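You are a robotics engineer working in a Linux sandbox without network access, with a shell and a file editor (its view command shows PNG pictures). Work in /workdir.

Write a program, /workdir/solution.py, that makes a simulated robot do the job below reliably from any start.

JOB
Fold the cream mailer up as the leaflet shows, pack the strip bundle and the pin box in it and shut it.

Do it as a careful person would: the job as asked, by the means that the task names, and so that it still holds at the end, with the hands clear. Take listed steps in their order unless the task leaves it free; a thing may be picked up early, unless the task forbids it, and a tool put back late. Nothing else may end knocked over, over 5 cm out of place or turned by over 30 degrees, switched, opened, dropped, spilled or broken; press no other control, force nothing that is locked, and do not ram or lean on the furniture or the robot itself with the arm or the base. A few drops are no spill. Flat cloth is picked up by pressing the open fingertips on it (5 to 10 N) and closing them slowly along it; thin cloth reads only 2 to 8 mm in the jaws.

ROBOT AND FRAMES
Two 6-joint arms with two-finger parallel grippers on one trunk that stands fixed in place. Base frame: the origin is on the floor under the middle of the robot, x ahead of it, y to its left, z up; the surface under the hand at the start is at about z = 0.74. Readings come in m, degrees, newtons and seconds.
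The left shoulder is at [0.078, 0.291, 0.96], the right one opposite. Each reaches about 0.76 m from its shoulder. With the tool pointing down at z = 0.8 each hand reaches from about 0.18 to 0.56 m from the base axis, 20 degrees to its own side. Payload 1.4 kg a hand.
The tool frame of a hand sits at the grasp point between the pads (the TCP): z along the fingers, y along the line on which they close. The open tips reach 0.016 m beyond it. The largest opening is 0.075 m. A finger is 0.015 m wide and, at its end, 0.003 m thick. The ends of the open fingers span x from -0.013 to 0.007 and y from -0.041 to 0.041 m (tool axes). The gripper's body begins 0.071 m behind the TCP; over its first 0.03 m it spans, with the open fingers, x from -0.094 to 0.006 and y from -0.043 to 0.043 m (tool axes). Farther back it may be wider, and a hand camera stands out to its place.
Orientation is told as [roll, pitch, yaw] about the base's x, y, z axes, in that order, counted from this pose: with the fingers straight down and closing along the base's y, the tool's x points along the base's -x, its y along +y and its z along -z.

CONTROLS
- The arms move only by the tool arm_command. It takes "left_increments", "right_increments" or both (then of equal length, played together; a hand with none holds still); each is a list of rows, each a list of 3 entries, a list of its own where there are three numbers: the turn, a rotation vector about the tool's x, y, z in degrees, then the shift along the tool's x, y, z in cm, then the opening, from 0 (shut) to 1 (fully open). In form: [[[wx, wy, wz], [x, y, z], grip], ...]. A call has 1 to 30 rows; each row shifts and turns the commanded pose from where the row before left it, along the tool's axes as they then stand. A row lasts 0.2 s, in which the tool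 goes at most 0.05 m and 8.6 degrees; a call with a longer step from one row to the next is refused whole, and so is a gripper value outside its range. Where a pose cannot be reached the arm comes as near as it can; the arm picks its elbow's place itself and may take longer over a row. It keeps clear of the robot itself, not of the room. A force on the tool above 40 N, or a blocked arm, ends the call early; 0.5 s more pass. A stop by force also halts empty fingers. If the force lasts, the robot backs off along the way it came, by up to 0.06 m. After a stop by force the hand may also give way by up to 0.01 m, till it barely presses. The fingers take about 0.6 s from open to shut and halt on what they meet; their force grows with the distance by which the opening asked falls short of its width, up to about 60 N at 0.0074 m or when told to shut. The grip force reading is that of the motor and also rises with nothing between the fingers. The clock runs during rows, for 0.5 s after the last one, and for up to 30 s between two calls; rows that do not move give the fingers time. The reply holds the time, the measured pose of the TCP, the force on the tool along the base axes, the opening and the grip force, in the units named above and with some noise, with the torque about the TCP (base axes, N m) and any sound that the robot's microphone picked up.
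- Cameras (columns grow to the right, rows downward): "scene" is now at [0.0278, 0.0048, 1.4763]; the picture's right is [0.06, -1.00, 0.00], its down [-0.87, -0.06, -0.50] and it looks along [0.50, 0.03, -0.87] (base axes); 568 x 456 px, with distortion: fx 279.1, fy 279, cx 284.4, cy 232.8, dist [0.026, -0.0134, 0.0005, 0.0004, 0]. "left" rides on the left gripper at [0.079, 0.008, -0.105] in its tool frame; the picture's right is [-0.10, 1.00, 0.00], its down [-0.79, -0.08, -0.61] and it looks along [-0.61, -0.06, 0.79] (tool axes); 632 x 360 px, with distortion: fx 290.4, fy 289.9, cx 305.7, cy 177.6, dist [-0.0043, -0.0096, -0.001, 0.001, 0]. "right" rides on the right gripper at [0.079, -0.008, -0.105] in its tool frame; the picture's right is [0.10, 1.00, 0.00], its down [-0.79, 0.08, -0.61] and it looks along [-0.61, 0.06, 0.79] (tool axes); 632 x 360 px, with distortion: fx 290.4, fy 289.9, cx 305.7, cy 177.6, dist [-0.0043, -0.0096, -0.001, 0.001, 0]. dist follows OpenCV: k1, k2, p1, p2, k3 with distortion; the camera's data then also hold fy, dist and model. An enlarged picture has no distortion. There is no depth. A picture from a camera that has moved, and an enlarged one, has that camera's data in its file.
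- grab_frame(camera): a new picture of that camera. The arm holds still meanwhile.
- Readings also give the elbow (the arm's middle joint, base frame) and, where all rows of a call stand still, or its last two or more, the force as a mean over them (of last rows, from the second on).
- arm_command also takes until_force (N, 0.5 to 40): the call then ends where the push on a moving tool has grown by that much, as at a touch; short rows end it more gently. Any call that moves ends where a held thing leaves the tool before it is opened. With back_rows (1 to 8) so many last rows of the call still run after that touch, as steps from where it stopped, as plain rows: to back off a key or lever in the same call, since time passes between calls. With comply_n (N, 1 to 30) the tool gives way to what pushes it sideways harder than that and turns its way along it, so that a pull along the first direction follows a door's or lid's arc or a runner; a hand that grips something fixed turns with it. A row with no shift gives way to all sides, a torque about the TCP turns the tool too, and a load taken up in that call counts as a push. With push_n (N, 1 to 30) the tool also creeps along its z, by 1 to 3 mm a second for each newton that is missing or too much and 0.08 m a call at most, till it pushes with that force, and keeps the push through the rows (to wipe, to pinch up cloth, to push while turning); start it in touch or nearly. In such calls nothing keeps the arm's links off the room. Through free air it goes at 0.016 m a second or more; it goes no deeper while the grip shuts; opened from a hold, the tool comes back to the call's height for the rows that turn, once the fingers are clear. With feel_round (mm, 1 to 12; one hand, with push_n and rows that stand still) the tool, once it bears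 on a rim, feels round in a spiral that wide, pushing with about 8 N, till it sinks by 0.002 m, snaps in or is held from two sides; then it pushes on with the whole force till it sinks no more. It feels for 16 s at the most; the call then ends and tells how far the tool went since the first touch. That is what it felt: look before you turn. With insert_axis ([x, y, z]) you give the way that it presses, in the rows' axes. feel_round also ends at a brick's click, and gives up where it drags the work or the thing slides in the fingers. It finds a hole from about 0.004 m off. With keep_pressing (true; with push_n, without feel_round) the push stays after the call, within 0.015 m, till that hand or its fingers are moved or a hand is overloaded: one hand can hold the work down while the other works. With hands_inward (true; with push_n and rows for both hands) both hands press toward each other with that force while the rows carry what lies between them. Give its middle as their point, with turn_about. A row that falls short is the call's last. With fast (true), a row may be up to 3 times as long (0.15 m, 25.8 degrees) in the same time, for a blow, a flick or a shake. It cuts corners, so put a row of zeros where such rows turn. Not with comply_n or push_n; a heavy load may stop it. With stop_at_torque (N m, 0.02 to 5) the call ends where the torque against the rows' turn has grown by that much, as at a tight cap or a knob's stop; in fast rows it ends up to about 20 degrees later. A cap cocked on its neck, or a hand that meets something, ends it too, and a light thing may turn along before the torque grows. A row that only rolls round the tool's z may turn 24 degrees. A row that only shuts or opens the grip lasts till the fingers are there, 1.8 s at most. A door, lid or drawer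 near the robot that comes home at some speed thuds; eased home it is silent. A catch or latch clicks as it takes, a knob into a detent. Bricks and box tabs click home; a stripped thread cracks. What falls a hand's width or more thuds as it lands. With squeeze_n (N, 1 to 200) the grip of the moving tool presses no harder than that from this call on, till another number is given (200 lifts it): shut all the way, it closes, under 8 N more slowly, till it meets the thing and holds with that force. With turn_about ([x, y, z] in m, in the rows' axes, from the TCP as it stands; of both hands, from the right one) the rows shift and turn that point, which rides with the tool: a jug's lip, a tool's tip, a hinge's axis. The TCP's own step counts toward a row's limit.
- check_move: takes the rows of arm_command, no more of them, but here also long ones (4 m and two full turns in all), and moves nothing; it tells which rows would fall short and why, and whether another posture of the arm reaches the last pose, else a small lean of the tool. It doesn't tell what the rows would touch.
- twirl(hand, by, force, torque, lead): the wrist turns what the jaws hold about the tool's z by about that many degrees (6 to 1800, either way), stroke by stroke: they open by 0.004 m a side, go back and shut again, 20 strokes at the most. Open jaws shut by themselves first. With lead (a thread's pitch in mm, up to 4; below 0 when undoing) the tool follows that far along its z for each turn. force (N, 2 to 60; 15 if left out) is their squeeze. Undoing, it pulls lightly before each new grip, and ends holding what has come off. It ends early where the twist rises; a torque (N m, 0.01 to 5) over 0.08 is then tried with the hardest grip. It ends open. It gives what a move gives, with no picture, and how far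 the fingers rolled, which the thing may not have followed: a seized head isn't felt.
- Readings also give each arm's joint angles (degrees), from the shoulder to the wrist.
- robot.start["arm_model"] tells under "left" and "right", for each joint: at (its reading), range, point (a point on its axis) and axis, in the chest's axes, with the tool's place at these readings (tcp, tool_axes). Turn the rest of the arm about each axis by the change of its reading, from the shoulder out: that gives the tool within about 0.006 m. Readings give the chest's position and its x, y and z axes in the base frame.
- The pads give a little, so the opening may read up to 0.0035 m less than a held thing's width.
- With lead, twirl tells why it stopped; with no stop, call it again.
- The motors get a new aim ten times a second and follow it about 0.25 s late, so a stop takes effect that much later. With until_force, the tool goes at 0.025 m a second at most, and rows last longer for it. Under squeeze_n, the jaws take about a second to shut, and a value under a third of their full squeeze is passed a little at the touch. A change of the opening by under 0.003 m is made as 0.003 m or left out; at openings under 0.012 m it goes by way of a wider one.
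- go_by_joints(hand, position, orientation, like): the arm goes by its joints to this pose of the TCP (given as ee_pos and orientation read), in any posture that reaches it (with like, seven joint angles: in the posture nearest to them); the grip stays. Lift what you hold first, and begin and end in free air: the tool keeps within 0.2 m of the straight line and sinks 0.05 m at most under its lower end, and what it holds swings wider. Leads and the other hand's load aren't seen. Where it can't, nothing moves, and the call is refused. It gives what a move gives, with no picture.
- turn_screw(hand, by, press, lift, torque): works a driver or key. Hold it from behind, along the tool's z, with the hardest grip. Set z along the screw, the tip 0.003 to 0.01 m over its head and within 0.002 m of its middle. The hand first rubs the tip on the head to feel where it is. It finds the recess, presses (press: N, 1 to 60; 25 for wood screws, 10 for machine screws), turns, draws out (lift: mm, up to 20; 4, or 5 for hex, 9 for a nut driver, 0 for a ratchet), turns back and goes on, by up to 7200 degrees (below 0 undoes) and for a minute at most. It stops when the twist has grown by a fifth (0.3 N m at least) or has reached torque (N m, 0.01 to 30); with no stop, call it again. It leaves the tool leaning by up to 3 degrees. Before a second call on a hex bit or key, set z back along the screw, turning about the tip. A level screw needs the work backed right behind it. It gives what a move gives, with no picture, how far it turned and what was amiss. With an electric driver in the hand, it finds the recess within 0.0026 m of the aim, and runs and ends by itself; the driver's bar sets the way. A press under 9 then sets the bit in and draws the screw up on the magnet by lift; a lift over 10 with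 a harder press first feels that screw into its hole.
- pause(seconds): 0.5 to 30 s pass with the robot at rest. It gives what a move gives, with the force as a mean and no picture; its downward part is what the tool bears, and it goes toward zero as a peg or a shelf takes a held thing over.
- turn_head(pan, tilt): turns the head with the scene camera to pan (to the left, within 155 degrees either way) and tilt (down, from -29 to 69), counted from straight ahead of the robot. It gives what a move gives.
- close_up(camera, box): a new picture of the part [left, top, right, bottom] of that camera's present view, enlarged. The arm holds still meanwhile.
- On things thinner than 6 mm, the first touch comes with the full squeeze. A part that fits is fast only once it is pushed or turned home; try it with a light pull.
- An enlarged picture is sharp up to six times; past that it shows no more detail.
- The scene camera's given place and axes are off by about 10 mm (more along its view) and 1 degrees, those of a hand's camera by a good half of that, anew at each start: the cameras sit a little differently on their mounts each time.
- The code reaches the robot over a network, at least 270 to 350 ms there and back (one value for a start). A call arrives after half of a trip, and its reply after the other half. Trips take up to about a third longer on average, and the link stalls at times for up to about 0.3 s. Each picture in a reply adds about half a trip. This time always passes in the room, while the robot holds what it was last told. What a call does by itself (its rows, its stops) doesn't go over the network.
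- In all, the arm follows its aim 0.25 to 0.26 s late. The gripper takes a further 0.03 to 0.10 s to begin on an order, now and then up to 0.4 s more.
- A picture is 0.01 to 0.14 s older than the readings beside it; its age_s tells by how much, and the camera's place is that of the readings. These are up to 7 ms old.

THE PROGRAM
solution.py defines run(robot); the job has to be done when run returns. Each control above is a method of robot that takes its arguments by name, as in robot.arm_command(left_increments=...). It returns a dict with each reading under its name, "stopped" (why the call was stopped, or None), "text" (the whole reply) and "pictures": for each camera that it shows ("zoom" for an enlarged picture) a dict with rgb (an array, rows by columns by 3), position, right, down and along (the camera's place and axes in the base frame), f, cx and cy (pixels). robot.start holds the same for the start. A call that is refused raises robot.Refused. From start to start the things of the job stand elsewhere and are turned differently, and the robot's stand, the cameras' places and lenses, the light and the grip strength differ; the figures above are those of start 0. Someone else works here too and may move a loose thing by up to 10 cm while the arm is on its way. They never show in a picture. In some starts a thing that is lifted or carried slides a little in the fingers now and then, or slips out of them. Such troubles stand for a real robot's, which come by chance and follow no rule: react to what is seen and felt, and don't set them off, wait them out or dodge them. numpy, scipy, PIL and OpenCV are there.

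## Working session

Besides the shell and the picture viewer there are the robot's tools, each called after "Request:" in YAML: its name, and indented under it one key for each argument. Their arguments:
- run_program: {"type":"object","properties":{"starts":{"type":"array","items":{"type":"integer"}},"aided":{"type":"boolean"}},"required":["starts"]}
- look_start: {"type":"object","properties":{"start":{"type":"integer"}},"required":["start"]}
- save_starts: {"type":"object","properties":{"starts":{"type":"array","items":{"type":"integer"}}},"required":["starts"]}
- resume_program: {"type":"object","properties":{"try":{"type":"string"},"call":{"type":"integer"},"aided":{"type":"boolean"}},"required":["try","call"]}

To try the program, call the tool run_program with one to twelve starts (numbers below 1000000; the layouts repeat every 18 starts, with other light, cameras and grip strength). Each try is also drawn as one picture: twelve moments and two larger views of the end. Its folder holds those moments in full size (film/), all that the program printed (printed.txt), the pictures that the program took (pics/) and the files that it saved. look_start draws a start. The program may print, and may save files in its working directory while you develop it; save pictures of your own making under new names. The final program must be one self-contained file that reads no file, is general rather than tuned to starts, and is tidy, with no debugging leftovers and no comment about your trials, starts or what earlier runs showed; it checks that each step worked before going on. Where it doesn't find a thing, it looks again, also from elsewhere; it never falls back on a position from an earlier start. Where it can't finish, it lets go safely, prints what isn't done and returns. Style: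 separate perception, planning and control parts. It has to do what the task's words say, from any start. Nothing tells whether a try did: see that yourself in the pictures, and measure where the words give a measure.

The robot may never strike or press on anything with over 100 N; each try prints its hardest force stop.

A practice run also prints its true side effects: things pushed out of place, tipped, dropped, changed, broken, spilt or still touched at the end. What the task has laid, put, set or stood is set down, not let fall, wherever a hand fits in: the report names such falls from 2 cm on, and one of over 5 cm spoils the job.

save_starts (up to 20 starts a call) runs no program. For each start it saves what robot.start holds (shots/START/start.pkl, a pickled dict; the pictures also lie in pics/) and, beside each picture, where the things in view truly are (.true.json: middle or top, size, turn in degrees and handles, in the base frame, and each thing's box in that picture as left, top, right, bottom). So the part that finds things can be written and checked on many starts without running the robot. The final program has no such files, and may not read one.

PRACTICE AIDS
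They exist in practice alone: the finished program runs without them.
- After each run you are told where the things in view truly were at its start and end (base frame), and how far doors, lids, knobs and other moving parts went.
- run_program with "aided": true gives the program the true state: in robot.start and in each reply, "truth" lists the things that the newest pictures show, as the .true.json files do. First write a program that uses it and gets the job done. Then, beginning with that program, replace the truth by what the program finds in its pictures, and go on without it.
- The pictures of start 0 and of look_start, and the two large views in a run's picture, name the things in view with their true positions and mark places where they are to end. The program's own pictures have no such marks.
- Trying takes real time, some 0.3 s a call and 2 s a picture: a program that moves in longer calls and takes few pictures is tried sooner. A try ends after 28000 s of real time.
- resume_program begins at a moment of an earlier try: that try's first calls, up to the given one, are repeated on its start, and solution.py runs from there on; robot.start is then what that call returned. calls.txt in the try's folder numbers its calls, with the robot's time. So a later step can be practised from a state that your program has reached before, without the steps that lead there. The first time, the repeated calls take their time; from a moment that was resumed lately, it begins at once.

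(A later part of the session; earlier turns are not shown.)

```bash
cd /workdir; cat src/g_job.py
```

```text
# What the opening reads (m) with a thing in the jaws.
GRIP_WIDTHS = {'front wall': (0.001, 0.005), 'lid': (0.001, 0.005), 'tuck flap': (0.001, 0.005), 'side wall': (0.007, 0.011),
               **{name: ((width - 5) * MM, (width + 3) * MM) for name, (_, width, _) in ITEMS.items()}}

# A step of the job: what it is for, the creases that it may leave at any angle, and how it is done.
Step = namedtuple('Step', 'text creases action')


class Job:
    def __init__(self, robot):
        self.link = Link(robot)
        self.hands = {-1: Arm(self.link, 'left'), 1: Arm(self.link, 'right')}
        self.left, self.right = self.hands.values()
        self.eyes, self.planner = Eyes(self.link), None
        self.grips, self.picked = {}, None
        self.pans = [12, 0, 25]

    @property
    def box(self):
        return self.eyes.box

    # ------------------------------------------------------------ moving

    def wait(self, seconds):
        self.link.call('pause', seconds=seconds)

    def other(self, arm):
        return self.right if arm is self.left else self.left

    def room(self, arm):
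        return Room(self.box, self.eyes.around, self.other(arm))

    def go(self, arm, stop):
        """Takes a hand to a stop (base frame) by a free way."""
        q, spare = arm.solve(stop.T)
        if spare < -LEEWAY:
            raise Trouble(f'the {arm.side} arm does not reach')
        arm.swing(self.room(arm).route(arm, q, max(stop.width, arm.width)) if self.planner else [q], stop.width)
        if arm.adrift or arm.miss() > 0.008:
            arm.regain()

    def park(self, arm):
        out = level(55 * np.sign(arm.base[1]))
        stop = Stop(arm.stand @ pose(upright(-out), arm.base + 0.25 * out + Z), arm.width)
        if apart(stop.T, arm.last.T) > 0.02:
            self.go(arm, stop)

    def approach(self, arm, aim, ranges=None):
        """Takes a hand to the stop that aim() gives in the mailer's frame and looks from there, till the mailer is where it was taken to be."""
        for _ in range(3):
            self.go(arm, placed(self.box.T, [aim()])[0])
            if self.eyes.look(arm, ranges) < 0.015:
                return
        raise Trouble('the mailer does not stay put')

    def play(self, arm, stops, **options):
        """Runs through stops given in the mailer's frame; the first is gone to in a straight line."""
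        stops = placed(self.box.T, stops)
        arm.follow(line(arm.last, stops[0], 0.008, 4) + stops[1:], **options)

    def together(self, ways):
        """Takes both hands through their stops ({arm: stops}, equally many, in the base frame) in step."""
        rows = {arm: [] for arm in ways}
        for legs in zip(*[zip([arm.last] + stops, stops) for arm, stops in ways.items()]):
            count = max(len(line(a, b, 0.012, 4)) for a, b in legs)
            for arm, (a, b) in zip(ways, legs):
                rows[arm] += line(a, b, least=count)
        self.link.drive({arm: arm.orders(stops) for arm, stops in rows.items()})

    def near(self, *names, by=10):
        return {name: (self.box.angles[name] - by, self.box.angles[name] + by) for name in names}

    # ------------------------------------------------------------ gripping the mailer

    def gripped(self, arm, what):
        """Makes sure by the opening that a hand holds what it should."""
        low, high = GRIP_WIDTHS[what]
        self.grips[arm] = what
        if not low < arm.read('width') < high:
            raise Trouble(f'the {arm.side} hand does not hold the {what}')

    def take(self, arm, what, fork, opening, way, ranges=None):
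        """Puts the jaws astride a panel, along the stop that fork(width) gives, and shuts them."""
        if self.grips.get(arm) != what:
            self.let_go(arm)
            self.approach(arm, lambda: backed(fork(opening), way), ranges)
            self.play(arm, through([backed(fork(opening), way), fork(opening), fork(0)], 0.01) + [fork(0)] * 4)
        self.gripped(arm, what)

    def take_front(self):
        """The left hand grips the raised front wall and stands it upright."""
        if self.grips.get(self.left) != 'front wall':
            self.take(self.left, 'front wall', lambda width: front_fork(self.box.angles['front'], width), 0.03, 0.06, {'front': (35, 95)})
            self.play(self.left, [front_fork(angle, push=-4 * Z) for angle in np.linspace(self.box.angles['front'], 90, 8)])
            self.box.angles['front'] = 90

    def take_side(self, side):
        self.take(self.hands[side], 'side wall', lambda width: mirrored([side_pinch(width, height=30)], side)[0], 0.035, 0.06)

    def take_tuck(self, side):
        fork = lambda width: tuck_fork(side, self.box.angles['lid'], self.box.angles['tuck'], width)
        self.take(self.hands[side], 'tuck flap', fork, 0.04, 0.045, self.near('lid', 'tuck'))

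    def press(self, arm, force):
        """The hand that holds the mailer presses it on the table."""
        arm.follow(line(arm.last, arm.last._replace(push=-force * Z), least=3))

    def let_go(self, arm):
        """Opens a hand that holds the mailer and draws it back along its fingers."""
        if arm in self.grips:
            way = 0.045 if self.grips.pop(arm) == 'tuck flap' else 0.065
            opened = [Stop(arm.last.T, width) for width in (arm.width, 0.012, 0.022, 0.03, 0.03)]
            arm.follow(opened + line(opened[-1], backed(opened[-1], way)))

    def carry(self, side, work):
        """The hand that holds the mailer slides it to the best place for a work, once the other hand is off it."""
        arm, goal = self.hands[side], self.planner.place(work)[0]
        self.let_go(self.hands[-side])
        if apart(self.box.T, goal) > 0.008:
            self.park(self.hands[-side])
            held = inverse(self.box.T) @ arm.last.T
            way = self.planner.way(self.box, goal, {side: [Stop(held, 0)]})
            arm.follow([Stop(T @ held, arm.width) for T in way])
            self.box.T = goal
            self.gripped(arm, self.grips[arm])
            self.eyes.look()

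    # ------------------------------------------------------------ getting ready

    def survey(self):
        for arm in self.hands.values():
            self.park(arm)
        self.pans.append(self.pans.pop(0))
        self.eyes.survey(self.pans[-1])
        self.planner = Planner(self.hands, self.eyes.around)

    def calibrate(self, arm):
        """Learns an arm's errors from its camera's pictures of the flat blank."""
        sightings = []
        self.park(self.other(arm))
        for T in lookouts(arm, self.box, self.room(arm)):
            self.go(arm, Stop(T, OPEN))
            if not sightings:
                self.eyes.measure_mount(arm)
            camera = self.eyes.sight(arm, rough=len(sightings) < 2)
            if camera is not None:
                sightings.append((arm.angles(), camera))
                arm.calibrate(sightings)
        self.park(arm)
        if len(sightings) < 4 or self.eyes.look() > 0.005:
            raise Trouble(f'the {arm.side} camera does not make out the mailer')

    def lay_blank(self):
        """Slides the flat blank, with two fingertips on it, to where its front and back walls are within reach."""
        arm, work = self.left, wall_work()
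        goal, cost = self.planner.place(work)
        for _ in range(16):
            if apart(self.box.T, goal) < 0.008 or self.planner.cost(work)(spot_of(self.box.T)) < cost + 10:
                return
            way = self.planner.way(self.box, goal, {}, 0.003)[:32]
            grip = self.planner.slide_grip(self.box, way)
            self.go(arm, placed(self.box.T, [moved(grip, 0.04 * Z)])[0])
            if self.eyes.look(arm) < 0.015:
                way = way @ inverse(way[0]) @ self.box.T
                self.play(arm, through([moved(grip, 0.04 * Z), grip], 0.01))
                stops = slide_stops(way, grip, 12)
                arm.follow(stops + line(moved(stops[-1], 0), moved(stops[-1], 0.04 * Z), 0.015))
                self.box.T = way[len(way) * 3 // 4]
                self.eyes.look(arm)
        raise Trouble('the blank does not slide')

    # ------------------------------------------------------------ front and back walls

    def raise_wall(self, wall, enough):
        """Pinches a wall between its edge and the floor and swings it up, till it stays up far enough."""
        arm, span = self.left, WALL_PINCHES[wall][2] + 0.005
        wide = span + (0.008 if wall == 'front' else 0.0055)
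        lean = lambda: -3 if wall == 'front' else max(-3, self.box.angles[wall] - 10)
        pinch = lambda tilt, force, opening, asked=None: wall_pinch(wall, tilt, opening, force, asked or opening)
        self.lay_blank()
        for _ in range(7):
            self.approach(arm, lambda: moved(pinch(lean(), 0, wide), Z * 0.055), {wall: (0, 70)})
            rest, start = self.box.angles[wall], lean()
            if rest > enough:
                return
            top, width = min(58, 88 - rest + start), span * math.cos(math.radians(rest - start))
            self.play(arm, [moved(pinch(start, 0, wide), Z * h) for h in (0.045, 0.035, 0.025, 0.017, 0.01, 0.005)]
                      + [pinch(start, force, wide) for force in (0, 7, 14, 20, 20)])
            self.play(arm, [pinch(start, 20, w, width - 0.012) for w in np.linspace(wide - 0.002, width, 5)], squeeze_n=14)
            self.play(arm, [pinch(tilt, 20, width, width - 0.012) for tilt in np.linspace(start, top, 20)])
            self.wait(3)
            self.box.angles[wall] = springs_back_to(top + rest - start)
            back = [pinch(top + s * (lean() - top), 15, width + s * (wide - width)) for s in np.linspace(0, 1, 9)]
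            self.play(arm, back + through([moved(back[-1], Z * 0.002), backed(back[-1], 0.05)]), squeeze_n=200)
        raise Trouble(f'the {wall} wall does not come up')

    def fold_back(self):
        """Grips the raised lid and folds the back wall far past square by it, so that it stays square."""
        arm, rest = self.left, lambda: self.box.angles['back']
        if rest() > 78:
            return
        if rest() < 22:
            self.raise_wall('back', 22)
        self.approach(arm, lambda: lid_reach(rest(), 0.055), self.near('back'))
        start = max(rest(), 48)
        self.play(arm, through([lid_reach(rest(), 0.055), lid_reach(rest(), 0)], 0.012))
        self.play(arm, through([lid_reach(rest(), 0), lid_fork(start)], 0.008) + [lid_fork(start)] * 3)
        self.gripped(arm, 'lid')
        self.play(arm, [lid_bend(back) for back in np.r_[np.arange(start, 140, 3.5), np.linspace(140, 156, 10)]])
        self.wait(7)
        self.play(arm, [lid_fork(back, push=-2 * Z) for back in np.linspace(150, 90, 16)] + [lid_fork(90, w) for w in (0.01, 0.03, 0.055, 0.055)]
                  + through([lid_fork(90, 0.055), lid_fork(90, 0.055, out=0.06)], 0.012))
        self.grips.pop(arm)
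        self.box.angles.update({'back': 87, 'ear_b+': -10, 'ear_b-': -10})
        self.eyes.look(arm, {'back': (40, 100)})
        if rest() < 78:
            raise Trouble('the back wall does not stay up')

    # ------------------------------------------------------------ ears and side walls

    def steady(self, side):
        """The other hand holds the mailer down where one side of it can be worked on."""
        if side > 0:
            self.take_front()
        else:
            self.take_side(1)
        self.carry(-side, ear_work(side))
        self.press(self.hands[-side], 10)

    def fold_flap(self, side, flap, enough):
        """Pushes an ear or a wing well past square, till it stays in far enough."""
        arm, name, top = self.hands[side], sided(flap, side), 158
        sweep = lambda start, end: flap_sweep(self.box.angles, flap, side, start, end)
        ranges = lambda: {name: (-30, 115), **self.near(PANELS[name][0], by=12)}
        self.approach(arm, lambda: sweep(self.box.angles[name], top)[0][0], ranges())
        for top in (158, 164, 170):
            if self.box.angles[name] > enough:
                return
            way, stops = sweep(self.box.angles[name], top)
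            self.play(arm, through(way, 0.012) + stops)
            self.wait(5)
            self.box.angles[name] = rest = springs_back_to(top - 6)
            self.play(arm, sweep(top, rest - 10)[1] + through(sweep(rest - 10, top)[0][::-1], 0.012))
            self.eyes.look(arm, ranges())
        if self.box.angles[name] < enough:
            raise Trouble(f'the flap {name} does not stay in')

    def fold_ears(self, side):
        self.steady(side)
        for ear in ('ear_b', 'ear_f'):
            if self.box.angles[sided(ear, side)] < 82:
                self.fold_flap(side, ear, 82)

    def stand_back(self):
        """Pushes the back wall upright again."""
        arm, rest = self.right, self.box.angles['back']
        way = [backed(wing_push(rest, 0.012), 0.04), wing_push(rest, 0.012)]
        self.go(arm, placed(self.box.T, way)[0])
        self.play(arm, through(way) + [wing_push(back) for back in np.linspace(rest, 95, 10)] + [wing_push(95)] * 3
                  + through([wing_push(95), wing_push(80), backed(wing_push(80), 0.05)], 0.01))
        self.box.angles['back'] = 86

    def shovel(self, side):
        """The holding hand tips the mailer, and the other gets under the side flap and lifts it."""
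        arm, holder = self.hands[side], self.hands[-side]
        self.approach(arm, lambda: course(SHOVEL, side)[0])
        held = inverse(self.box.T) @ holder.last.T
        tipped = lambda angle: Stop(swung(-side * Y, angle, mm(-93 * side, 0)) @ held, 0.0)
        self.play(holder, [tipped(angle) for angle in (0, 0, 2, 4, 6, 8)])
        self.play(arm, through(course(SHOVEL, side), 0.01))
        self.together({arm: placed(self.box.T, course(SIDE_UP[:2], side)), holder: placed(self.box.T, [tipped(6), tipped(0)])})
        if side > 0:
            self.box.T = self.planner.place(roll_work())[0]
        self.together({arm: placed(self.box.T, course(SIDE_UP[2:3], side)), holder: placed(self.box.T, [tipped(0)])})
        self.press(holder, 8)

    def roll_side(self, side):
        """Raises a side flap, rolls it over the ears and seats its tabs; the hand ends holding the double wall."""
        arm, fold = self.hands[side], lambda name: self.box.angles[sided(name, side)]
        if fold('inner') > 85 and fold('outer') > 80:
            self.take_side(side)
            return self.seat_side(side, stands=True)
        if self.hands[-side] not in self.grips:
            self.fold_ears(side)
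        if side > 0:
            self.stand_back()
        if fold('top') + fold('inner') > 80:
            self.carry(-side, roll_work() if side > 0 else ear_work(side))
            self.approach(arm, lambda: course(SIDE_AGAIN, side)[0])
            self.play(arm, through(course(SIDE_AGAIN, side), 0.008, 4))
        else:
            self.shovel(side)
            self.play(arm, through(course(SIDE_UP[2:] + SIDE_OVER, side), 0.008, 4))
        self.seat_side(side)

    def seat_side(self, side, stands=False):
        """Pinches a rolled wall together and rocks the pinch, which drags the inner wall down, till both tabs click home.

        Without the clicks, only a wall that has been seen to stand by itself counts as done."""
        arm, clicks = self.hands[side], self.link.clicks + 2
        play = lambda stops, **options: self.play(arm, mirrored(stops, side), **options)
        pinch = lambda width, force, rock=0: side_pinch(width, -force * Z, rock=rock)
        for squeeze, rock in ((14, 13), (20, 15), (9, 15)):
            play([pinch(width, 3) for width in (0.015, 0.008, 0, 0, 0)] + [pinch(0, force) for force in (6, 9, 12, 12)], squeeze_n=200)
            self.gripped(arm, 'side wall')
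            self.box.T = self.box.T @ pose(np.eye(3), X * (carried(inverse(self.box.T) @ arm.pose(), TIP)[0] - 0.09 * side))
            if self.link.clicks < clicks:
                play([pinch(0, 12, angle) for angle in rock * np.r_[0, 0, np.linspace(0, 1, 9), 1, 1, 1]], squeeze_n=squeeze)
                play([pinch(0, 3, rock)] + [pinch(0.018, 0, rock)] * 2 + [pinch(0.018, 0, angle) for angle in np.linspace(rock, 0, 5)], squeeze_n=200)
            if self.link.clicks >= clicks:
                break
        else:
            if not stands:
                raise Trouble('the tabs do not click')
        play([pinch(0, 0)] * 4)
        self.gripped(arm, 'side wall')
        self.box.angles.update({sided(name, side): angle for name, angle in ROLLED.items()}, **LOCKED)

    # ------------------------------------------------------------ packing

    def make_room(self, name):
        """Sees to it that the mailer stands where the right hand reaches into it with the items still to pack."""
        self.let_go(self.right)
        self.park(self.right)
        self.eyes.find(name)
        work = pack_work({other: self.planner.pick(self.eyes.items[other])[1] for other in list(ITEMS)[list(ITEMS).index(name):]})
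        if self.left in self.grips or self.planner.cost(work)(spot_of(self.box.T)) > self.planner.place(work)[1] + 20:
            self.take_side(-1)
            self.carry(-1, work)
            self.let_go(self.left)
        self.park(self.left)

    def pick_up(self, name):
        """Takes an item and lifts it a little. Gives the tool's tilt along it."""
        arm, eyes, (length, width, _) = self.right, self.eyes, np.array(ITEMS[name]) * MM
        for _ in range(4):
            item, tilt = self.planner.pick(eyes.items[name])
            self.go(arm, Stop(shifted(item @ item_grip(tilt), 0.06 * Z), OPEN))
            if apart(eyes.items[name], eyes.find(name, arm)) < 0.015:
                break
        else:
            raise Trouble(f'the {name} does not stay put')
        item = min((eyes.items[name] @ pose(turn(Z, end), 0) for end in (0, 180)), key=lambda T: apart(T, item))
        self.picked = grip = Stop(item @ item_grip(tilt), width + 0.022)
        arm.follow(through([arm.last, moved(grip, 0.04 * Z), grip], 0.01) + [grip._replace(width=width + 0.008)] * 2)
        arm.follow([grip._replace(width=0.0)] * 6, squeeze_n=18)
        self.gripped(arm, name)
        arm.load = np.c_[carried(inverse(item_grip(tilt)), lattice(np.linspace(-0.4, 0.4, 4) * length, (-0.012, 0.012), (0,)).reshape(-1, 3)), np.full(8, 0.012)]
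        arm.follow(line(arm.last, moved(arm.last, 0.035 * Z), 0.01))
        self.gripped(arm, name)
        return tilt

    def release(self, arm):
        """Opens the jaws a little on an item that has been set down, and lifts the hand off it."""
        width = ITEMS[self.grips.pop(arm)][1] * MM
        opened = [Stop(arm.last.T, width + more) for more in (0.002, 0.005, 0.005, 0.005)]
        arm.load = arm.load[:0]
        arm.follow(opened + line(opened[-1], moved(opened[-1], 0.08 * Z), 0.01), squeeze_n=200)

    def pack(self, name):
        """Takes an item from the tray and sets it down in its place in the mailer."""
        arm = self.right
        self.make_room(name)
        tilt = self.pick_up(name)
        over = packed(name, tilt, OVER_WALL)
        beside = moved(over, mm(170, -20, 5))
        self.go(arm, placed(self.box.T, [beside])[0])
        self.eyes.look()
        self.gripped(arm, name)
        self.play(arm, through([beside, over], 0.015) + through([over, packed(name, tilt)], 0.008) + [packed(name, tilt, push=-2 * Z)] * 2)
        self.eyes.items[name] = self.box.T @ pose(np.eye(3), mm(0, PACKING[name][0], 10))
        self.gripped(arm, name)
        self.release(arm)
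        self.park(arm)
        self.eyes.look()
        if not lies_packed(self.box, name, self.eyes.find(name)):
            raise Trouble(f'the {name} does not lie in the mailer')

    # ------------------------------------------------------------ the lid

    def fold_tuck(self):
        """The right hand folds the tuck flap past square and lets it come back, still holding it."""
        self.take_side(-1)
        self.carry(-1, lid_work())
        self.press(self.left, 8)
        self.take_tuck(1)
        bent = lambda tuck: tuck_fork(1, np.interp(tuck, (50, 105), (0, -13)), tuck, push=0.018 * tuck * Y)
        self.play(self.right, [bent(tuck) for tuck in np.linspace(self.box.angles['tuck'], 105, 24)])
        self.wait(4)
        self.play(self.right, [tuck_fork(1, lid, tuck) for lid, tuck in np.linspace((-10, 100), (0, 48), 12)])
        self.box.angles.update(lid=0, tuck=48)
        self.gripped(self.right, 'tuck flap')

    def fold_wing(self, side):
        self.let_go(self.hands[side])
        self.take_tuck(-side)
        self.press(self.hands[-side], 6)
        self.fold_flap(side, 'wing', 86)

    def shut_lid(self):
        """Lowers the lid, turns the tuck flap in behind the front wall and presses the lid home."""
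        arm, fold = self.left, lambda name: self.box.angles[name]
        self.let_go(arm)
        self.park(self.right)
        if fold('lid') < 70:
            self.approach(arm, lambda: lid_down(fold('lid'), fold('tuck'))[0], self.near('lid', 'tuck'))
            self.play(arm, through(lid_down(fold('lid'), fold('tuck')), 0.005, 3))
            pressing = [lid_press(*row) for row in LID_HOME]
        else:
            pressing = [backed(lid_press(70, 0, 62, 0), 0.02), lid_press(*LID_HOME[-1])]
            self.approach(arm, lambda: pressing[0])
        self.play(arm, pressing[:1] * 2 + through(pressing, 0.005, 3) + pressing[-1:] * 3)
        self.wait(8)
        self.play(arm, through([lid_press(90, 0, 62, 0), backed(lid_press(90, 0, 62, 0), 0.07)]))
        self.box.angles.update(SHUT)
        self.park(arm)
        self.eyes.look(None, spans('lid', 'tuck'))
        if fold('lid') < 86 or fold('tuck') < 75:
            raise Trouble('the lid does not stay shut')

    # ------------------------------------------------------------ the whole job

    def withdraw(self, arm):
        """Takes a hand off whatever it holds or touches; an item is put back where it was taken."""
        what = self.grips.get(arm)
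        if what in ITEMS and arm.read('width') > GRIP_WIDTHS[what][0]:
            down = self.picked._replace(width=0.0)
            arm.follow(line(arm.last, moved(arm.last, Z * max(0, TABLE + 0.09 - arm.last.T[2, 3])), 0.01))
            self.go(arm, moved(down, 0.035 * Z))
            arm.follow(line(arm.last, down, 0.008))
            return self.release(arm)
        arm.load = arm.load[:0]
        width = min(OPEN, float(arm.read('width')) + 0.02) if self.grips.pop(arm, None) else arm.width
        here = Stop(arm.last.T, width)
        near = self.box and self.room(arm).gaps(arm, arm.wanted, width)[0] < 0.015
        stops = [here] * 3 + (through([here, backed(here, 0.06), moved(backed(here, 0.06), 0.04 * Z)], 0.01) if near else [])
        arm.follow(list(itertools.takewhile(lambda stop: arm.solve(stop.T)[1] > -LEEWAY, stops)) or [here], squeeze_n=200)

    def clear(self):
        """Takes both hands away; the one that has held the mailer longest goes last."""
        last = next(iter(self.grips), self.left)
        first = self.other(last)
        for action, arm in ((self.withdraw, first), (self.park, first), (self.withdraw, last), (self.park, last), (self.park, first)):
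            try:
                action(arm)
            except Trouble as trouble:
                print(f'while clearing the {arm.side} hand: {trouble}')

    def attempt(self, step):
        """Does a step; where it fails, clears the hands, looks afresh and tries again. Tells whether it was done."""
        for tried in range(5):
            try:
                if tried and self.planner:
                    self.eyes.look(None, spans(*step.creases))
                step.action()
                return True
            except Trouble as trouble:
                print(f'{step.text}: {trouble}')
                self.clear()
        return False

    def steps(self):
        step = lambda text, creases, method, *arguments: Step(text, creases, functools.partial(method, *arguments))
        ears = lambda side: ['front', 'back', sided('ear_b', side), sided('ear_f', side)]
        return [step('find the mailer and the things to pack', [], self.survey),
                step('calibrate the left arm', [], self.calibrate, self.left),
                step('slide the blank within reach', [], self.lay_blank),
                step('calibrate the right arm', [], self.calibrate, self.right),
                step('raise the front wall', ['front'], self.raise_wall, 'front', 42),
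                step('raise the back wall', ['back', 'lid'], self.fold_back),
                step('fold the right ears in', ears(1), self.fold_ears, 1),
                step('roll the right wall', ['outer+'] + ears(1), self.roll_side, 1),
                step('fold the left ears in', ears(-1), self.fold_ears, -1),
                step('roll the left wall', ['outer-'] + ears(-1), self.roll_side, -1),
                *[step(f'pack the {name}', [], self.pack, name) for name in ITEMS],
                step('fold the tuck flap', ['lid', 'tuck'], self.fold_tuck),
                step('fold the left wing', ['lid', 'tuck', 'wing-'], self.fold_wing, -1),
                step('fold the right wing', ['lid', 'tuck', 'wing+'], self.fold_wing, 1),
                step('shut the lid', ['lid', 'tuck'], self.shut_lid)]


def run(robot):
    job = Job(robot)
    undone = list(itertools.dropwhile(job.attempt, job.steps()))
    print('Not done: ' + '; '.join(step.text for step in undone) if undone else 'The mailer is folded, packed and shut.')
```

```bash
cd /workdir; cat src/c_vision.py
```

```text
# ================================================================ perception

def paint(image, uv, value):
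    """Fills the hull of some places in an image."""
    if len(uv) > 2:
        cv2.fillConvexPoly(image, cv2.convexHull(np.rint(uv * 8).astype(np.int32)), value, shift=3)


class View:
    """A picture, with its camera's lens and pose (x right, y down, z along)."""

    def __init__(self, picture):
        self.rgb = np.asarray(picture['rgb'])
        U, _, V = np.linalg.svd(np.c_[picture['right'], picture['down'], picture['along']])
        self.told = pose(U @ V, picture['position'])
        self.T = self.told.copy()
        self.f = np.array([picture['f'], picture.get('fy', picture['f'])], float)
        self.c = np.array([picture['cx'], picture['cy']], float)
        self.dist = np.array(picture.get('dist', np.zeros(5)), float)
        self.size = np.array(self.rgb.shape[1::-1])
        self.smooth = cv2.GaussianBlur(self.rgb.astype(np.float32), (0, 0), 0.7)
        logs = np.log(self.smooth + 25)
        self.light, self.tint, self.redness = logs[..., 0], logs[..., 0] - logs[..., 2], logs[..., 0] - logs[..., 1]
        self.warm = self.card = self.blue = None
        self.hidden = np.zeros(self.rgb.shape[:2], bool)
        self.spread = spread(1e-4, 1e-3)

    def local(self, points):
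        return (points - self.T[:3, 3]) @ self.T[:3, :3]

    def pixel(self, C):
        z = np.maximum(C[..., 2], 1e-3)
        x, y = np.clip(C[..., 0] / z, -1.6, 1.6), np.clip(C[..., 1] / z, -1.6, 1.6)
        k1, k2, p1, p2, k3 = self.dist
        r2 = x * x + y * y
        k = 1 + r2 * (k1 + r2 * (k2 + r2 * k3))
        xy = np.stack([x * k + 2 * p1 * x * y + p2 * (r2 + 2 * x * x),
                       y * k + p1 * (r2 + 2 * y * y) + 2 * p2 * x * y], -1)
        return xy * self.f + self.c

    def project(self, points):
        return self.pixel(self.local(points))

    def rays(self, uv):
        uv = np.asarray(uv, float)
        C = np.concatenate([(uv - self.c) / self.f, np.ones(uv.shape[:-1] + (1,))], -1)
        for _ in range(5):
            C[..., :2] += (uv - self.pixel(C)) / self.f
        return C @ self.T[:3, :3].T

    def on_plane(self, uv, z):
        d = self.rays(uv)
        return self.T[:3, 3] + d * ((z - self.T[2, 3]) / d[..., 2:])

    def sample(self, image, uv):
        return ndimage.map_coordinates(image, [uv[..., 1], uv[..., 0]], order=1, mode='nearest')

    def open_at(self, uv, margin=3):
        inside = np.all((uv > margin) & (uv < self.size - 1 - margin), -1)
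        ij = np.clip(np.rint(uv).astype(int), 0, self.size - 1)
        return inside & ~self.hidden[ij[..., 1], ij[..., 0]]

    def slope(self, points, normals):
        """How far each point moves along its image normal (pixels) for a shift of the point (m)."""
        C, n = self.local(points), normals * self.f
        return (np.c_[n, -np.sum(n * C[:, :2], 1) / C[:, 2]] / C[:, 2:]) @ self.T[:3, :3].T

    def cover(self, parts):
        """The pixels that some convex parts take up."""
        mask = np.zeros(self.hidden.shape, np.uint8)
        for part in parts:
            C = self.local(part)
            paint(mask, self.pixel(C[C[:, 2] > 0.004]), 1)
        return mask > 0

    def hide(self, parts):
        self.hidden |= ndimage.binary_dilation(self.cover(parts), iterations=3)

    def table_tint(self, parts=()):
        """The tint of the bare table in this camera's pictures."""
        uv = self.project(lattice(np.arange(0.28, 0.62, 0.005), np.arange(-0.3, 0.6, 0.005), [TABLE]).reshape(-1, 3))
        uv = uv[self.open_at(uv) & (self.sample(self.cover(parts).astype(float), uv) == 0)]
        if len(uv) < 50:
            raise Trouble('the table is not in view')
        return np.percentile(self.sample(self.tint, uv), 35)

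    def weigh(self, table_tint):
        """Tells card from table: it is warmer in colour, or so bright that it has lost its colour."""
        self.warm = self.tint - table_tint + 0.25 * np.clip((self.smooth[..., 0] - 232) / 23, 0, 1)
        self.card = np.clip((self.warm - 0.08) / 0.04, -1, 1)
        self.blue = (self.smooth[..., 2] + 25) * (1 - np.exp(self.tint - table_tint))
        return self

    def hide_balls(self, balls):
        mask, C = np.zeros(self.hidden.shape, np.uint8), self.local(balls[:, :3])
        for (u, v), centre, radius in zip(self.pixel(C), C, balls[:, 3]):
            if centre[2] > 0.4 * np.linalg.norm(centre):
                cv2.circle(mask, (round(u), round(v)), round(self.f[0] * (radius + 0.003) / centre[2]), 1, -1)
        self.hidden |= mask > 0


def find_edges(view, image, uv, normals, reach):
    """Along each normal, the offset in pixels of the best high-to-low step, and whether there is one."""
    s = np.arange(-reach - 1, reach + 1.01, 0.5)
    line = uv[:, None] + normals[:, None] * s[None, :, None]
    across = normals[:, None, ::-1] * [1, -1]
    value = sum(view.sample(image, line + k * across) for k in (-1.5, 0, 1.5)) / 3
    drop = value[:, :-4] - value[:, 4:]
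    s = s[2:-2]
    peak = (drop[:, 1:-1] >= drop[:, :-2]) & (drop[:, 1:-1] >= drop[:, 2:]) & view.open_at(line[:, 3:-3])
    score = np.where(peak, np.minimum(drop[:, 1:-1], 0.2) * np.exp(-0.5 * (s[1:-1] / reach) ** 2), 0)
    k = score.argmax(1) + 1
    i = np.arange(len(k))
    a, b, c = drop[i, k - 1], drop[i, k], drop[i, k + 1]
    fine = np.clip(0.5 * (a - c) / np.minimum(a - 2 * b + c, -1e-9), -0.5, 0.5)
    return s[k] + 0.5 * fine, score.max(1) > 0.03


def robust_step(J, errors, H0, pull, reach):
    """One step of a fit that discounts stray edges; gives the step and its information matrix."""
    step = np.zeros(len(H0))
    for scale in (reach, 0.5 * reach, 0.3 * reach, 0.3 * reach):
        w = 1 / (1 + ((errors - J @ step) / max(scale, 0.7)) ** 2) ** 2 / max(1.0, 0.4 * reach) ** 2
        H = H0 + J.T @ (J * w[:, None])
        step = np.linalg.solve(H, J.T @ (w * errors) - H0 @ pull)
    return step, H


# The outline of one finger as the hand's camera sees it: tool x, distance from the pad, tool z (mm).
FINGER_OUTLINE = np.array([(-45, 1.7, -29), (-7.2, 0, 16), (6, 0, 16), (6, 2.6, 16), (6.1, 7.3, -10.6), (6.6, 24.5, -52.9)])
TIP = np.array([0, 0, 0.016])


def fit_mount(view, mount, width):
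    """The camera's pose in the tool frame, from where the open fingers show. None if they do not."""
    cuts = [(i, (k + 0.5) / count) for i, count in enumerate((14, 4, 1, 10, 14)) for k in range(count)]
    along = np.array([FINGER_OUTLINE[i + 1] - FINGER_OUTLINE[i] for i, _ in cuts]) * MM
    points = np.array([FINGER_OUTLINE[i] * MM + s * d for (i, s), d in zip(cuts, along)]) + Y * width / 2
    points, along = np.r_[points, points * [1, -1, 1]], np.r_[along, along * [-1, 1, -1]]
    dark = -np.log(view.smooth.mean(2) + 60)
    H0 = np.diag(spread(0.5, 6) ** -2)
    view.T = mount.copy()
    for reach in (30, 25, 20, 14, 10, 6, 4, 3, 2, 2):
        uv = view.project(points)
        t = view.project(points + 0.01 * along) - uv
        normals = t[:, ::-1] * [1, -1] / np.linalg.norm(t, axis=1, keepdims=True)
        normals *= np.sign(normals[25, 0])
        offset, ok = find_edges(view, dark, uv, normals, reach)
        g = view.slope(points, normals)
        step, _ = robust_step(-np.c_[np.cross(points - TIP, g), g][ok], offset[ok], H0, untwist(view.T, mount, TIP), reach)
        view.T = twist(step, TIP) @ view.T
    return view.T.copy() if np.mean(ok & (np.abs(offset) < 1.2)) > 0.8 else None


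def hand_parts(width):
    """The gripper as convex parts (corner points in the tool frame)."""
    sections = [(16, -7.2, 0, 2.6), (-10.6, -29.5, 1, 7.3), (-38, -53, 2, 18.5), (-56, -94, 2.5, 25), (-64, -94, 2.5, 25)]
    rings = [block((back, 6.3), (inner, outer), (z,)) + Y * width / 2 for z, back, inner, outer in sections]
    finger = [np.r_[a, b] for a, b in zip(rings, rings[1:])]
    rack = max(48, width / 2 / MM + 25)
    return finger + [part * [1, -1, 1] for part in finger] + [
        block((-96, 8), (-rack, rack), (-62, -92)), block((-74, -14), (-30, 30), (-92, -190)),
        block((72, 98), (-14, 14), (-100, -130)), block((-14, 72), (-8, 8), (-116, -130))]


def unhidden(frames, eye, points, owners):
    """Which of some points on the mailer no other panel hides."""
    ok = np.ones(len(points), bool)
    for k, name in enumerate(NAMES):
        W = inverse(frames[name])
        e, q = carried(W, eye), carried(W, points)
        near = np.flatnonzero(ok & (owners != k) & (q[:, 2] * np.sign(e[2]) < 0.5 * HALF))
        s = (e[2] - HALF * np.sign(e[2])) / (e[2] - q[near, 2])
        ok[near[in_polygon(e[:2] + s[:, None] * (q[near, :2] - e[:2]), SHAPE.outline[name])]] = False
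    return ok


Edges = namedtuple('Edges', 'points uv normals owners offsets found cover')


def seek_edges(mailer, view, reach):
    """The mailer's edges as a view should show them, and how far off it does show them.

    Its outline is a step in colour; a cut edge that faces the camera is a dark stripe."""
    frames, eye = mailer.frames(), view.T[:3, 3]
    F = np.array([frames[name] for name in NAMES])[SHAPE.owners]
    P = np.einsum('nij,nj->ni', F[:, :3, :3], SHAPE.points) + F[:, :3, 3]
    out, face = np.einsum('nij,nj->ni', F[:, :3, :3], SHAPE.normals), F[:, :3, 2]
    dot = lambda a, b: np.sum(a * b, 1, keepdims=True)
    lift = HALF * face * np.sign(dot(face, eye - P))
    across = np.cross(np.cross(face, out), P - eye)
    across /= np.linalg.norm(across, axis=1, keepdims=True) + 1e-9
    across *= np.sign(dot(across, np.where(dot(out, eye - P) > 0, -lift, out)))
    uv = view.project(P)
    along = view.project(P + MM * np.cross(face, out)) - uv
    n = along[:, ::-1] * [1, -1] / (np.linalg.norm(along, axis=1, keepdims=True) + 1e-9)
    n *= np.sign(dot(n, view.project(P + MM * across) - uv))
    stripe = dot(n, view.project(P - lift) - view.project(P + lift))
    crease, cover = SHAPE.creases, view.cover(mailer.slabs())
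    covered = lambda points, normals: view.sample(cover.astype(np.float32), view.project(points) + 3 * normals) > 0.3
    rim = P + np.where(crease[:, None], HALF * across, -lift * np.sign(stripe))
    dark = ~crease & (stripe[:, 0] > 0.8)
    dark[dark] = unhidden(frames, eye, (P + MM * out)[dark], SHAPE.owners[dark])
    kinds = [(view.warm, rim, n, ~covered(rim, n)), (view.warm, P - HALF * across, -n, crease & ~covered(P - HALF * across, -n)),
             (view.light, P + lift, n, dark), (view.light, rim, -n, dark & covered(rim, n))]
    columns = []
    for image, points, normals, wanted in kinds:
        uv = view.project(points)
        use = wanted & view.open_at(uv) & (view.local(points)[:, 2] > 0.03)
        columns.append((points[use], uv[use], normals[use], SHAPE.owners[use], *find_edges(view, image, uv[use], normals[use], reach)))
    return Edges(*map(np.concatenate, zip(*columns)), cover)


def fit_mailer(start, views, box_spread, angle_spread, reaches=(10, 6, 4, 3, 2, 2)):
    """Moves the mailer, its creases and the cameras till the cut edges lie on those in the pictures."""
    m = Mailer(start.T, start.angles)
    nf = len(FOLDS)
    size = 6 + nf + 6 * len(views)
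    sd = np.concatenate([box_spread, np.radians([angle_spread.get(name, 0.01) for name in FOLDS])] + [v.spread for v in views])
    first = [v.T.copy() for v in views]
    for reach in reaches:
        frames = m.frames()
        pull = np.concatenate([untwist(m.T, start.T, m.T[:3, 3]), np.radians([m.angles[k] - start.angles[k] for k in FOLDS])]
                              + [untwist(v.T, T, v.T[:3, 3]) for v, T in zip(views, first)])
        rows, errors, m.support = [], [], []
        for i, v in enumerate(views):
            P, _, n, owner, offset, ok, _ = seek_edges(m, v, reach)
            m.support.append((int(np.sum(ok & (np.abs(offset) < 1.5))), len(ok)))
            P, n, owner = P[ok], n[ok], owner[ok]
            g = v.slope(P, n)
            J = np.zeros((len(P), size))
            J[:, :6] = np.c_[np.cross(P - m.T[:3, 3], g), g]
            for j, name in enumerate(FOLDS):
                T, (at, axis) = frames[name], SHAPE.hinge[name]
                J[:, 6 + j] = SHAPE.moved_by[owner, j] * (np.cross(P - carried(T, at), g) @ (T[:3, :3] @ axis))
            J[:, 6 + nf + 6 * i:12 + nf + 6 * i] = -np.c_[np.cross(P - v.T[:3, 3], g), g]
            rows.append(J)
            errors.append(offset[ok])
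        step, H = robust_step(np.vstack(rows), np.concatenate(errors), np.diag(sd ** -2), pull, reach)
        m.T = twist(step[:6], m.T[:3, 3]) @ m.T
        for j, name in enumerate(FOLDS):
            m.angles[name] += math.degrees(step[6 + j])
        for i, v in enumerate(views):
            v.T = twist(step[6 + nf + 6 * i:12 + nf + 6 * i], v.T[:3, 3]) @ v.T
    m.cov = np.linalg.inv(H)
    return m


def agreement(mailer, views):
    """How well the pictures bear a state of the mailer out: edges found, less those missed, and card where card should be."""
    total = 0
    for view in views:
        edges = seek_edges(mailer, view, 2.5)
        pixel = np.linalg.norm(view.T[:3, 3] - mailer.T[:3, 3]) / view.f[0]
        total += np.sum(2 * edges.found * np.exp(-0.5 * (edges.offsets / 1.5) ** 2) - 0.8)
        total += view.card[edges.cover & ~view.hidden].sum() * (pixel / 0.007) ** 2
    return total


def search_folds(mailer, views, ranges):
    """Tries each doubtful crease over its range of angles, and keeps those that suit the pictures best.

    A side flap is tried straight and bent, as it rests after it was rolled part of the way or all of it."""
    for name, (low, high) in ranges.items():
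        bends = [{'top' + name[-1]: top, 'inner' + name[-1]: inner} for top, inner in ((2, 2), (25, 25), (48, 62), (78, 101))]
        trials = [mailer.with_angles({name: angle, **bend}) for angle in np.arange(low, high + 1, 2.5) for bend in (bends if 'outer' in name else [{}])]
        mailer = max(trials, key=lambda trial: agreement(trial, views) - 0.05 * abs(trial.angles[name] - mailer.angles[name]))
    return mailer


def refit(mailer, views, ranges):
    """The mailer near where it is taken to be, with the creases that have a range of angles given, as the pictures show it."""
    box_spread, cameras, loose = spread((0.2, 0.2, 2), (5, 5, 1)), [view.T for view in views], dict.fromkeys(mailer.loose(), 1.5)
    ranges = {name: ends for name, ends in ranges.items() if name in loose}
    rough = fit_mailer(mailer, views, box_spread, {**loose, **{name: (high - low) / 2 for name, (low, high) in ranges.items()}})
    fine = fit_mailer(search_folds(rough, views, ranges), views, box_spread, loose, (4, 3, 2, 2))
    fine.angles.update({name: angle for name, angle in mailer.angles.items() if name not in loose})
    for view, T in zip(views[1:], cameras[1:]):
        view.T = T
    return fine


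def match_parts(view, score, parts, T, turns, reach, step):
    """Shifts and turns a thing, made of (convex part, weight), to where it covers the highest scores. Gives its pose and how well it fits."""
    eye, centre = view.T[:3, 3], T[:3, 3]
    shadow = lambda P: ((eye + (P - eye) * (centre[2] - eye[2]) / (P[:, 2:] - eye[2]) - centre) / step)[:, 1::-1]
    trials = [swung(Z, angle, centre) @ T for angle in turns]
    shadows = [[(shadow(carried(trial, part)), weight) for part, weight in parts] for trial in trials]
    n, m = math.ceil(max(np.abs(uv).max() for shapes in shadows for uv, _ in shapes)), math.ceil(reach / step)
    axis = np.arange(-n - m, n + m + 1) * step
    places = centre + lattice(axis, axis, [0])[:, :, 0]
    uv = view.project(places)
    seen = view.open_at(uv) & (view.local(places)[..., 2] > 0.02)
    field, results = (view.sample(score, uv) * seen).astype(np.float32), []
    for trial, shapes in zip(trials, shadows):
        template = np.zeros((2 * n + 1, 2 * n + 1), np.float32)
        for outline, weight in shapes:
            paint(template, outline + n, weight)
        _, top, _, (j, i) = cv2.minMaxLoc(cv2.matchTemplate(field, template, cv2.TM_CCORR))
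        results.append((top, shifted(trial, np.array([i - m, j - m, 0]) * step), top / np.abs(template).sum()))
    return max(results, key=lambda result: result[0])[1:]


def find_mailer(mailer, view, reach, turns):
    """The mailer, folded as it is taken to be, wherever within reach a view shows it best."""
    parts = [(slab, 1) for slab in Mailer(np.eye(4), mailer.angles).slabs()]
    T, _ = match_parts(view, view.card, parts, mailer.T, np.arange(-turns, turns, 3), reach, 0.004)
    return Mailer(T, mailer.angles)


def find_item(name, view, T, reach):
    """Where a thing to pack lies, within reach of a pose: the bundle has two red ends, the pin box is blue. None if it does not show."""
    length, width, height = np.array(ITEMS[name]) / 2
    slab = lambda a, b, margin=0: block((a - margin, b + margin), (-width - margin, width + margin), (-height, height))
    parts = [(slab(-length, length, 9), -0.6), (slab(-length, length), 1)]
    if name == 'strip bundle':
        score, parts = (view.redness - 0.4) / 0.15, parts + [(slab(-0.3 * length, 0.3 * length), 0)]
    else:
        score = (view.blue - 17) / 7
    score = np.clip(ndimage.grey_closing(score, 3), -1, 1)
    T, _ = match_parts(view, score, parts, T, np.arange(0, 180, 6), reach, 0.003)
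    T, fit = match_parts(view, score, parts, T, np.arange(-7, 7.1, 1), 0.012, 0.001)
    return T if fit > 0.45 else None


class Surroundings:
    """What else stands on the table, from a picture of it all: low things round the items, tall ones elsewhere, and the front edge."""
    LOW, TALL, STEP = TABLE + 0.028, TABLE + 0.3, 0.004

    def __init__(self, view, mailer, items):
        self.xs, self.ys = np.arange(0.1, 0.95, self.STEP), np.arange(-0.6, 0.8, self.STEP)
        places = lattice(self.xs, self.ys, [TABLE])[:, :, 0]
        uv, x = view.project(places), places[..., 0]
        on_mailer = ndimage.binary_dilation(view.cover(mailer.slabs()), iterations=4)
        seen = view.open_at(uv) & (view.sample(on_mailer.astype(float), uv) == 0)
        light, warm = view.sample(view.light, uv), view.sample(view.warm, uv)
        marks = seen & ((ndimage.gaussian_gradient_magnitude(light, 1) > 0.035) | (np.abs(warm) > 0.1))
        middle = seen & (np.abs(places[..., 1] - 0.1) < 0.38)
        barred = (np.sum(marks & middle, 1) > 0.7 * middle.sum(1)) & (self.xs < 0.35)
        self.front = self.xs[barred].max(initial=self.xs[0])
        self.marks = marks & (x > self.front + 0.01)
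        closed = ndimage.binary_fill_holes(ndimage.binary_closing(self.marks, iterations=4))
        solid = closed & ndimage.binary_dilation(ndimage.binary_opening(closed, np.ones((9, 9))), iterations=5)
        labels, _ = ndimage.label(solid)
        near_items = cdist(places.reshape(-1, 3), [T[:3, 3] for T in items]).min(1).reshape(x.shape) < 0.06
        low = solid & np.isin(labels, labels[near_items]) | near_items
        self.to_low, self.to_tall = self.distances(low), self.distances(solid & ~low & (x > 0.4))

    def distances(self, mask):
        """How far each cell is from a mask; below zero inside it."""
        return (ndimage.distance_transform_edt(~mask) - ndimage.distance_transform_edt(mask)) * self.STEP

    def cells(self, points):
        return tuple(np.clip(np.rint((points[..., k] - axis[0]) / self.STEP).astype(int), 0, len(axis) - 1) for k, axis in enumerate((self.xs, self.ys)))

    def clearance(self, points, low=True):
        """How far points are from these things, or from the tall ones alone."""
        cells, kinds = self.cells(points), [(self.to_tall, self.TALL)] + low * [(self.to_low, self.LOW)]
        gaps = [(far[cells], points[..., 2] - top) for far, top in kinds]
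        return np.min([np.where(above > 0, np.hypot(np.maximum(beside, 0), above), beside) for beside, above in gaps], 0)
```

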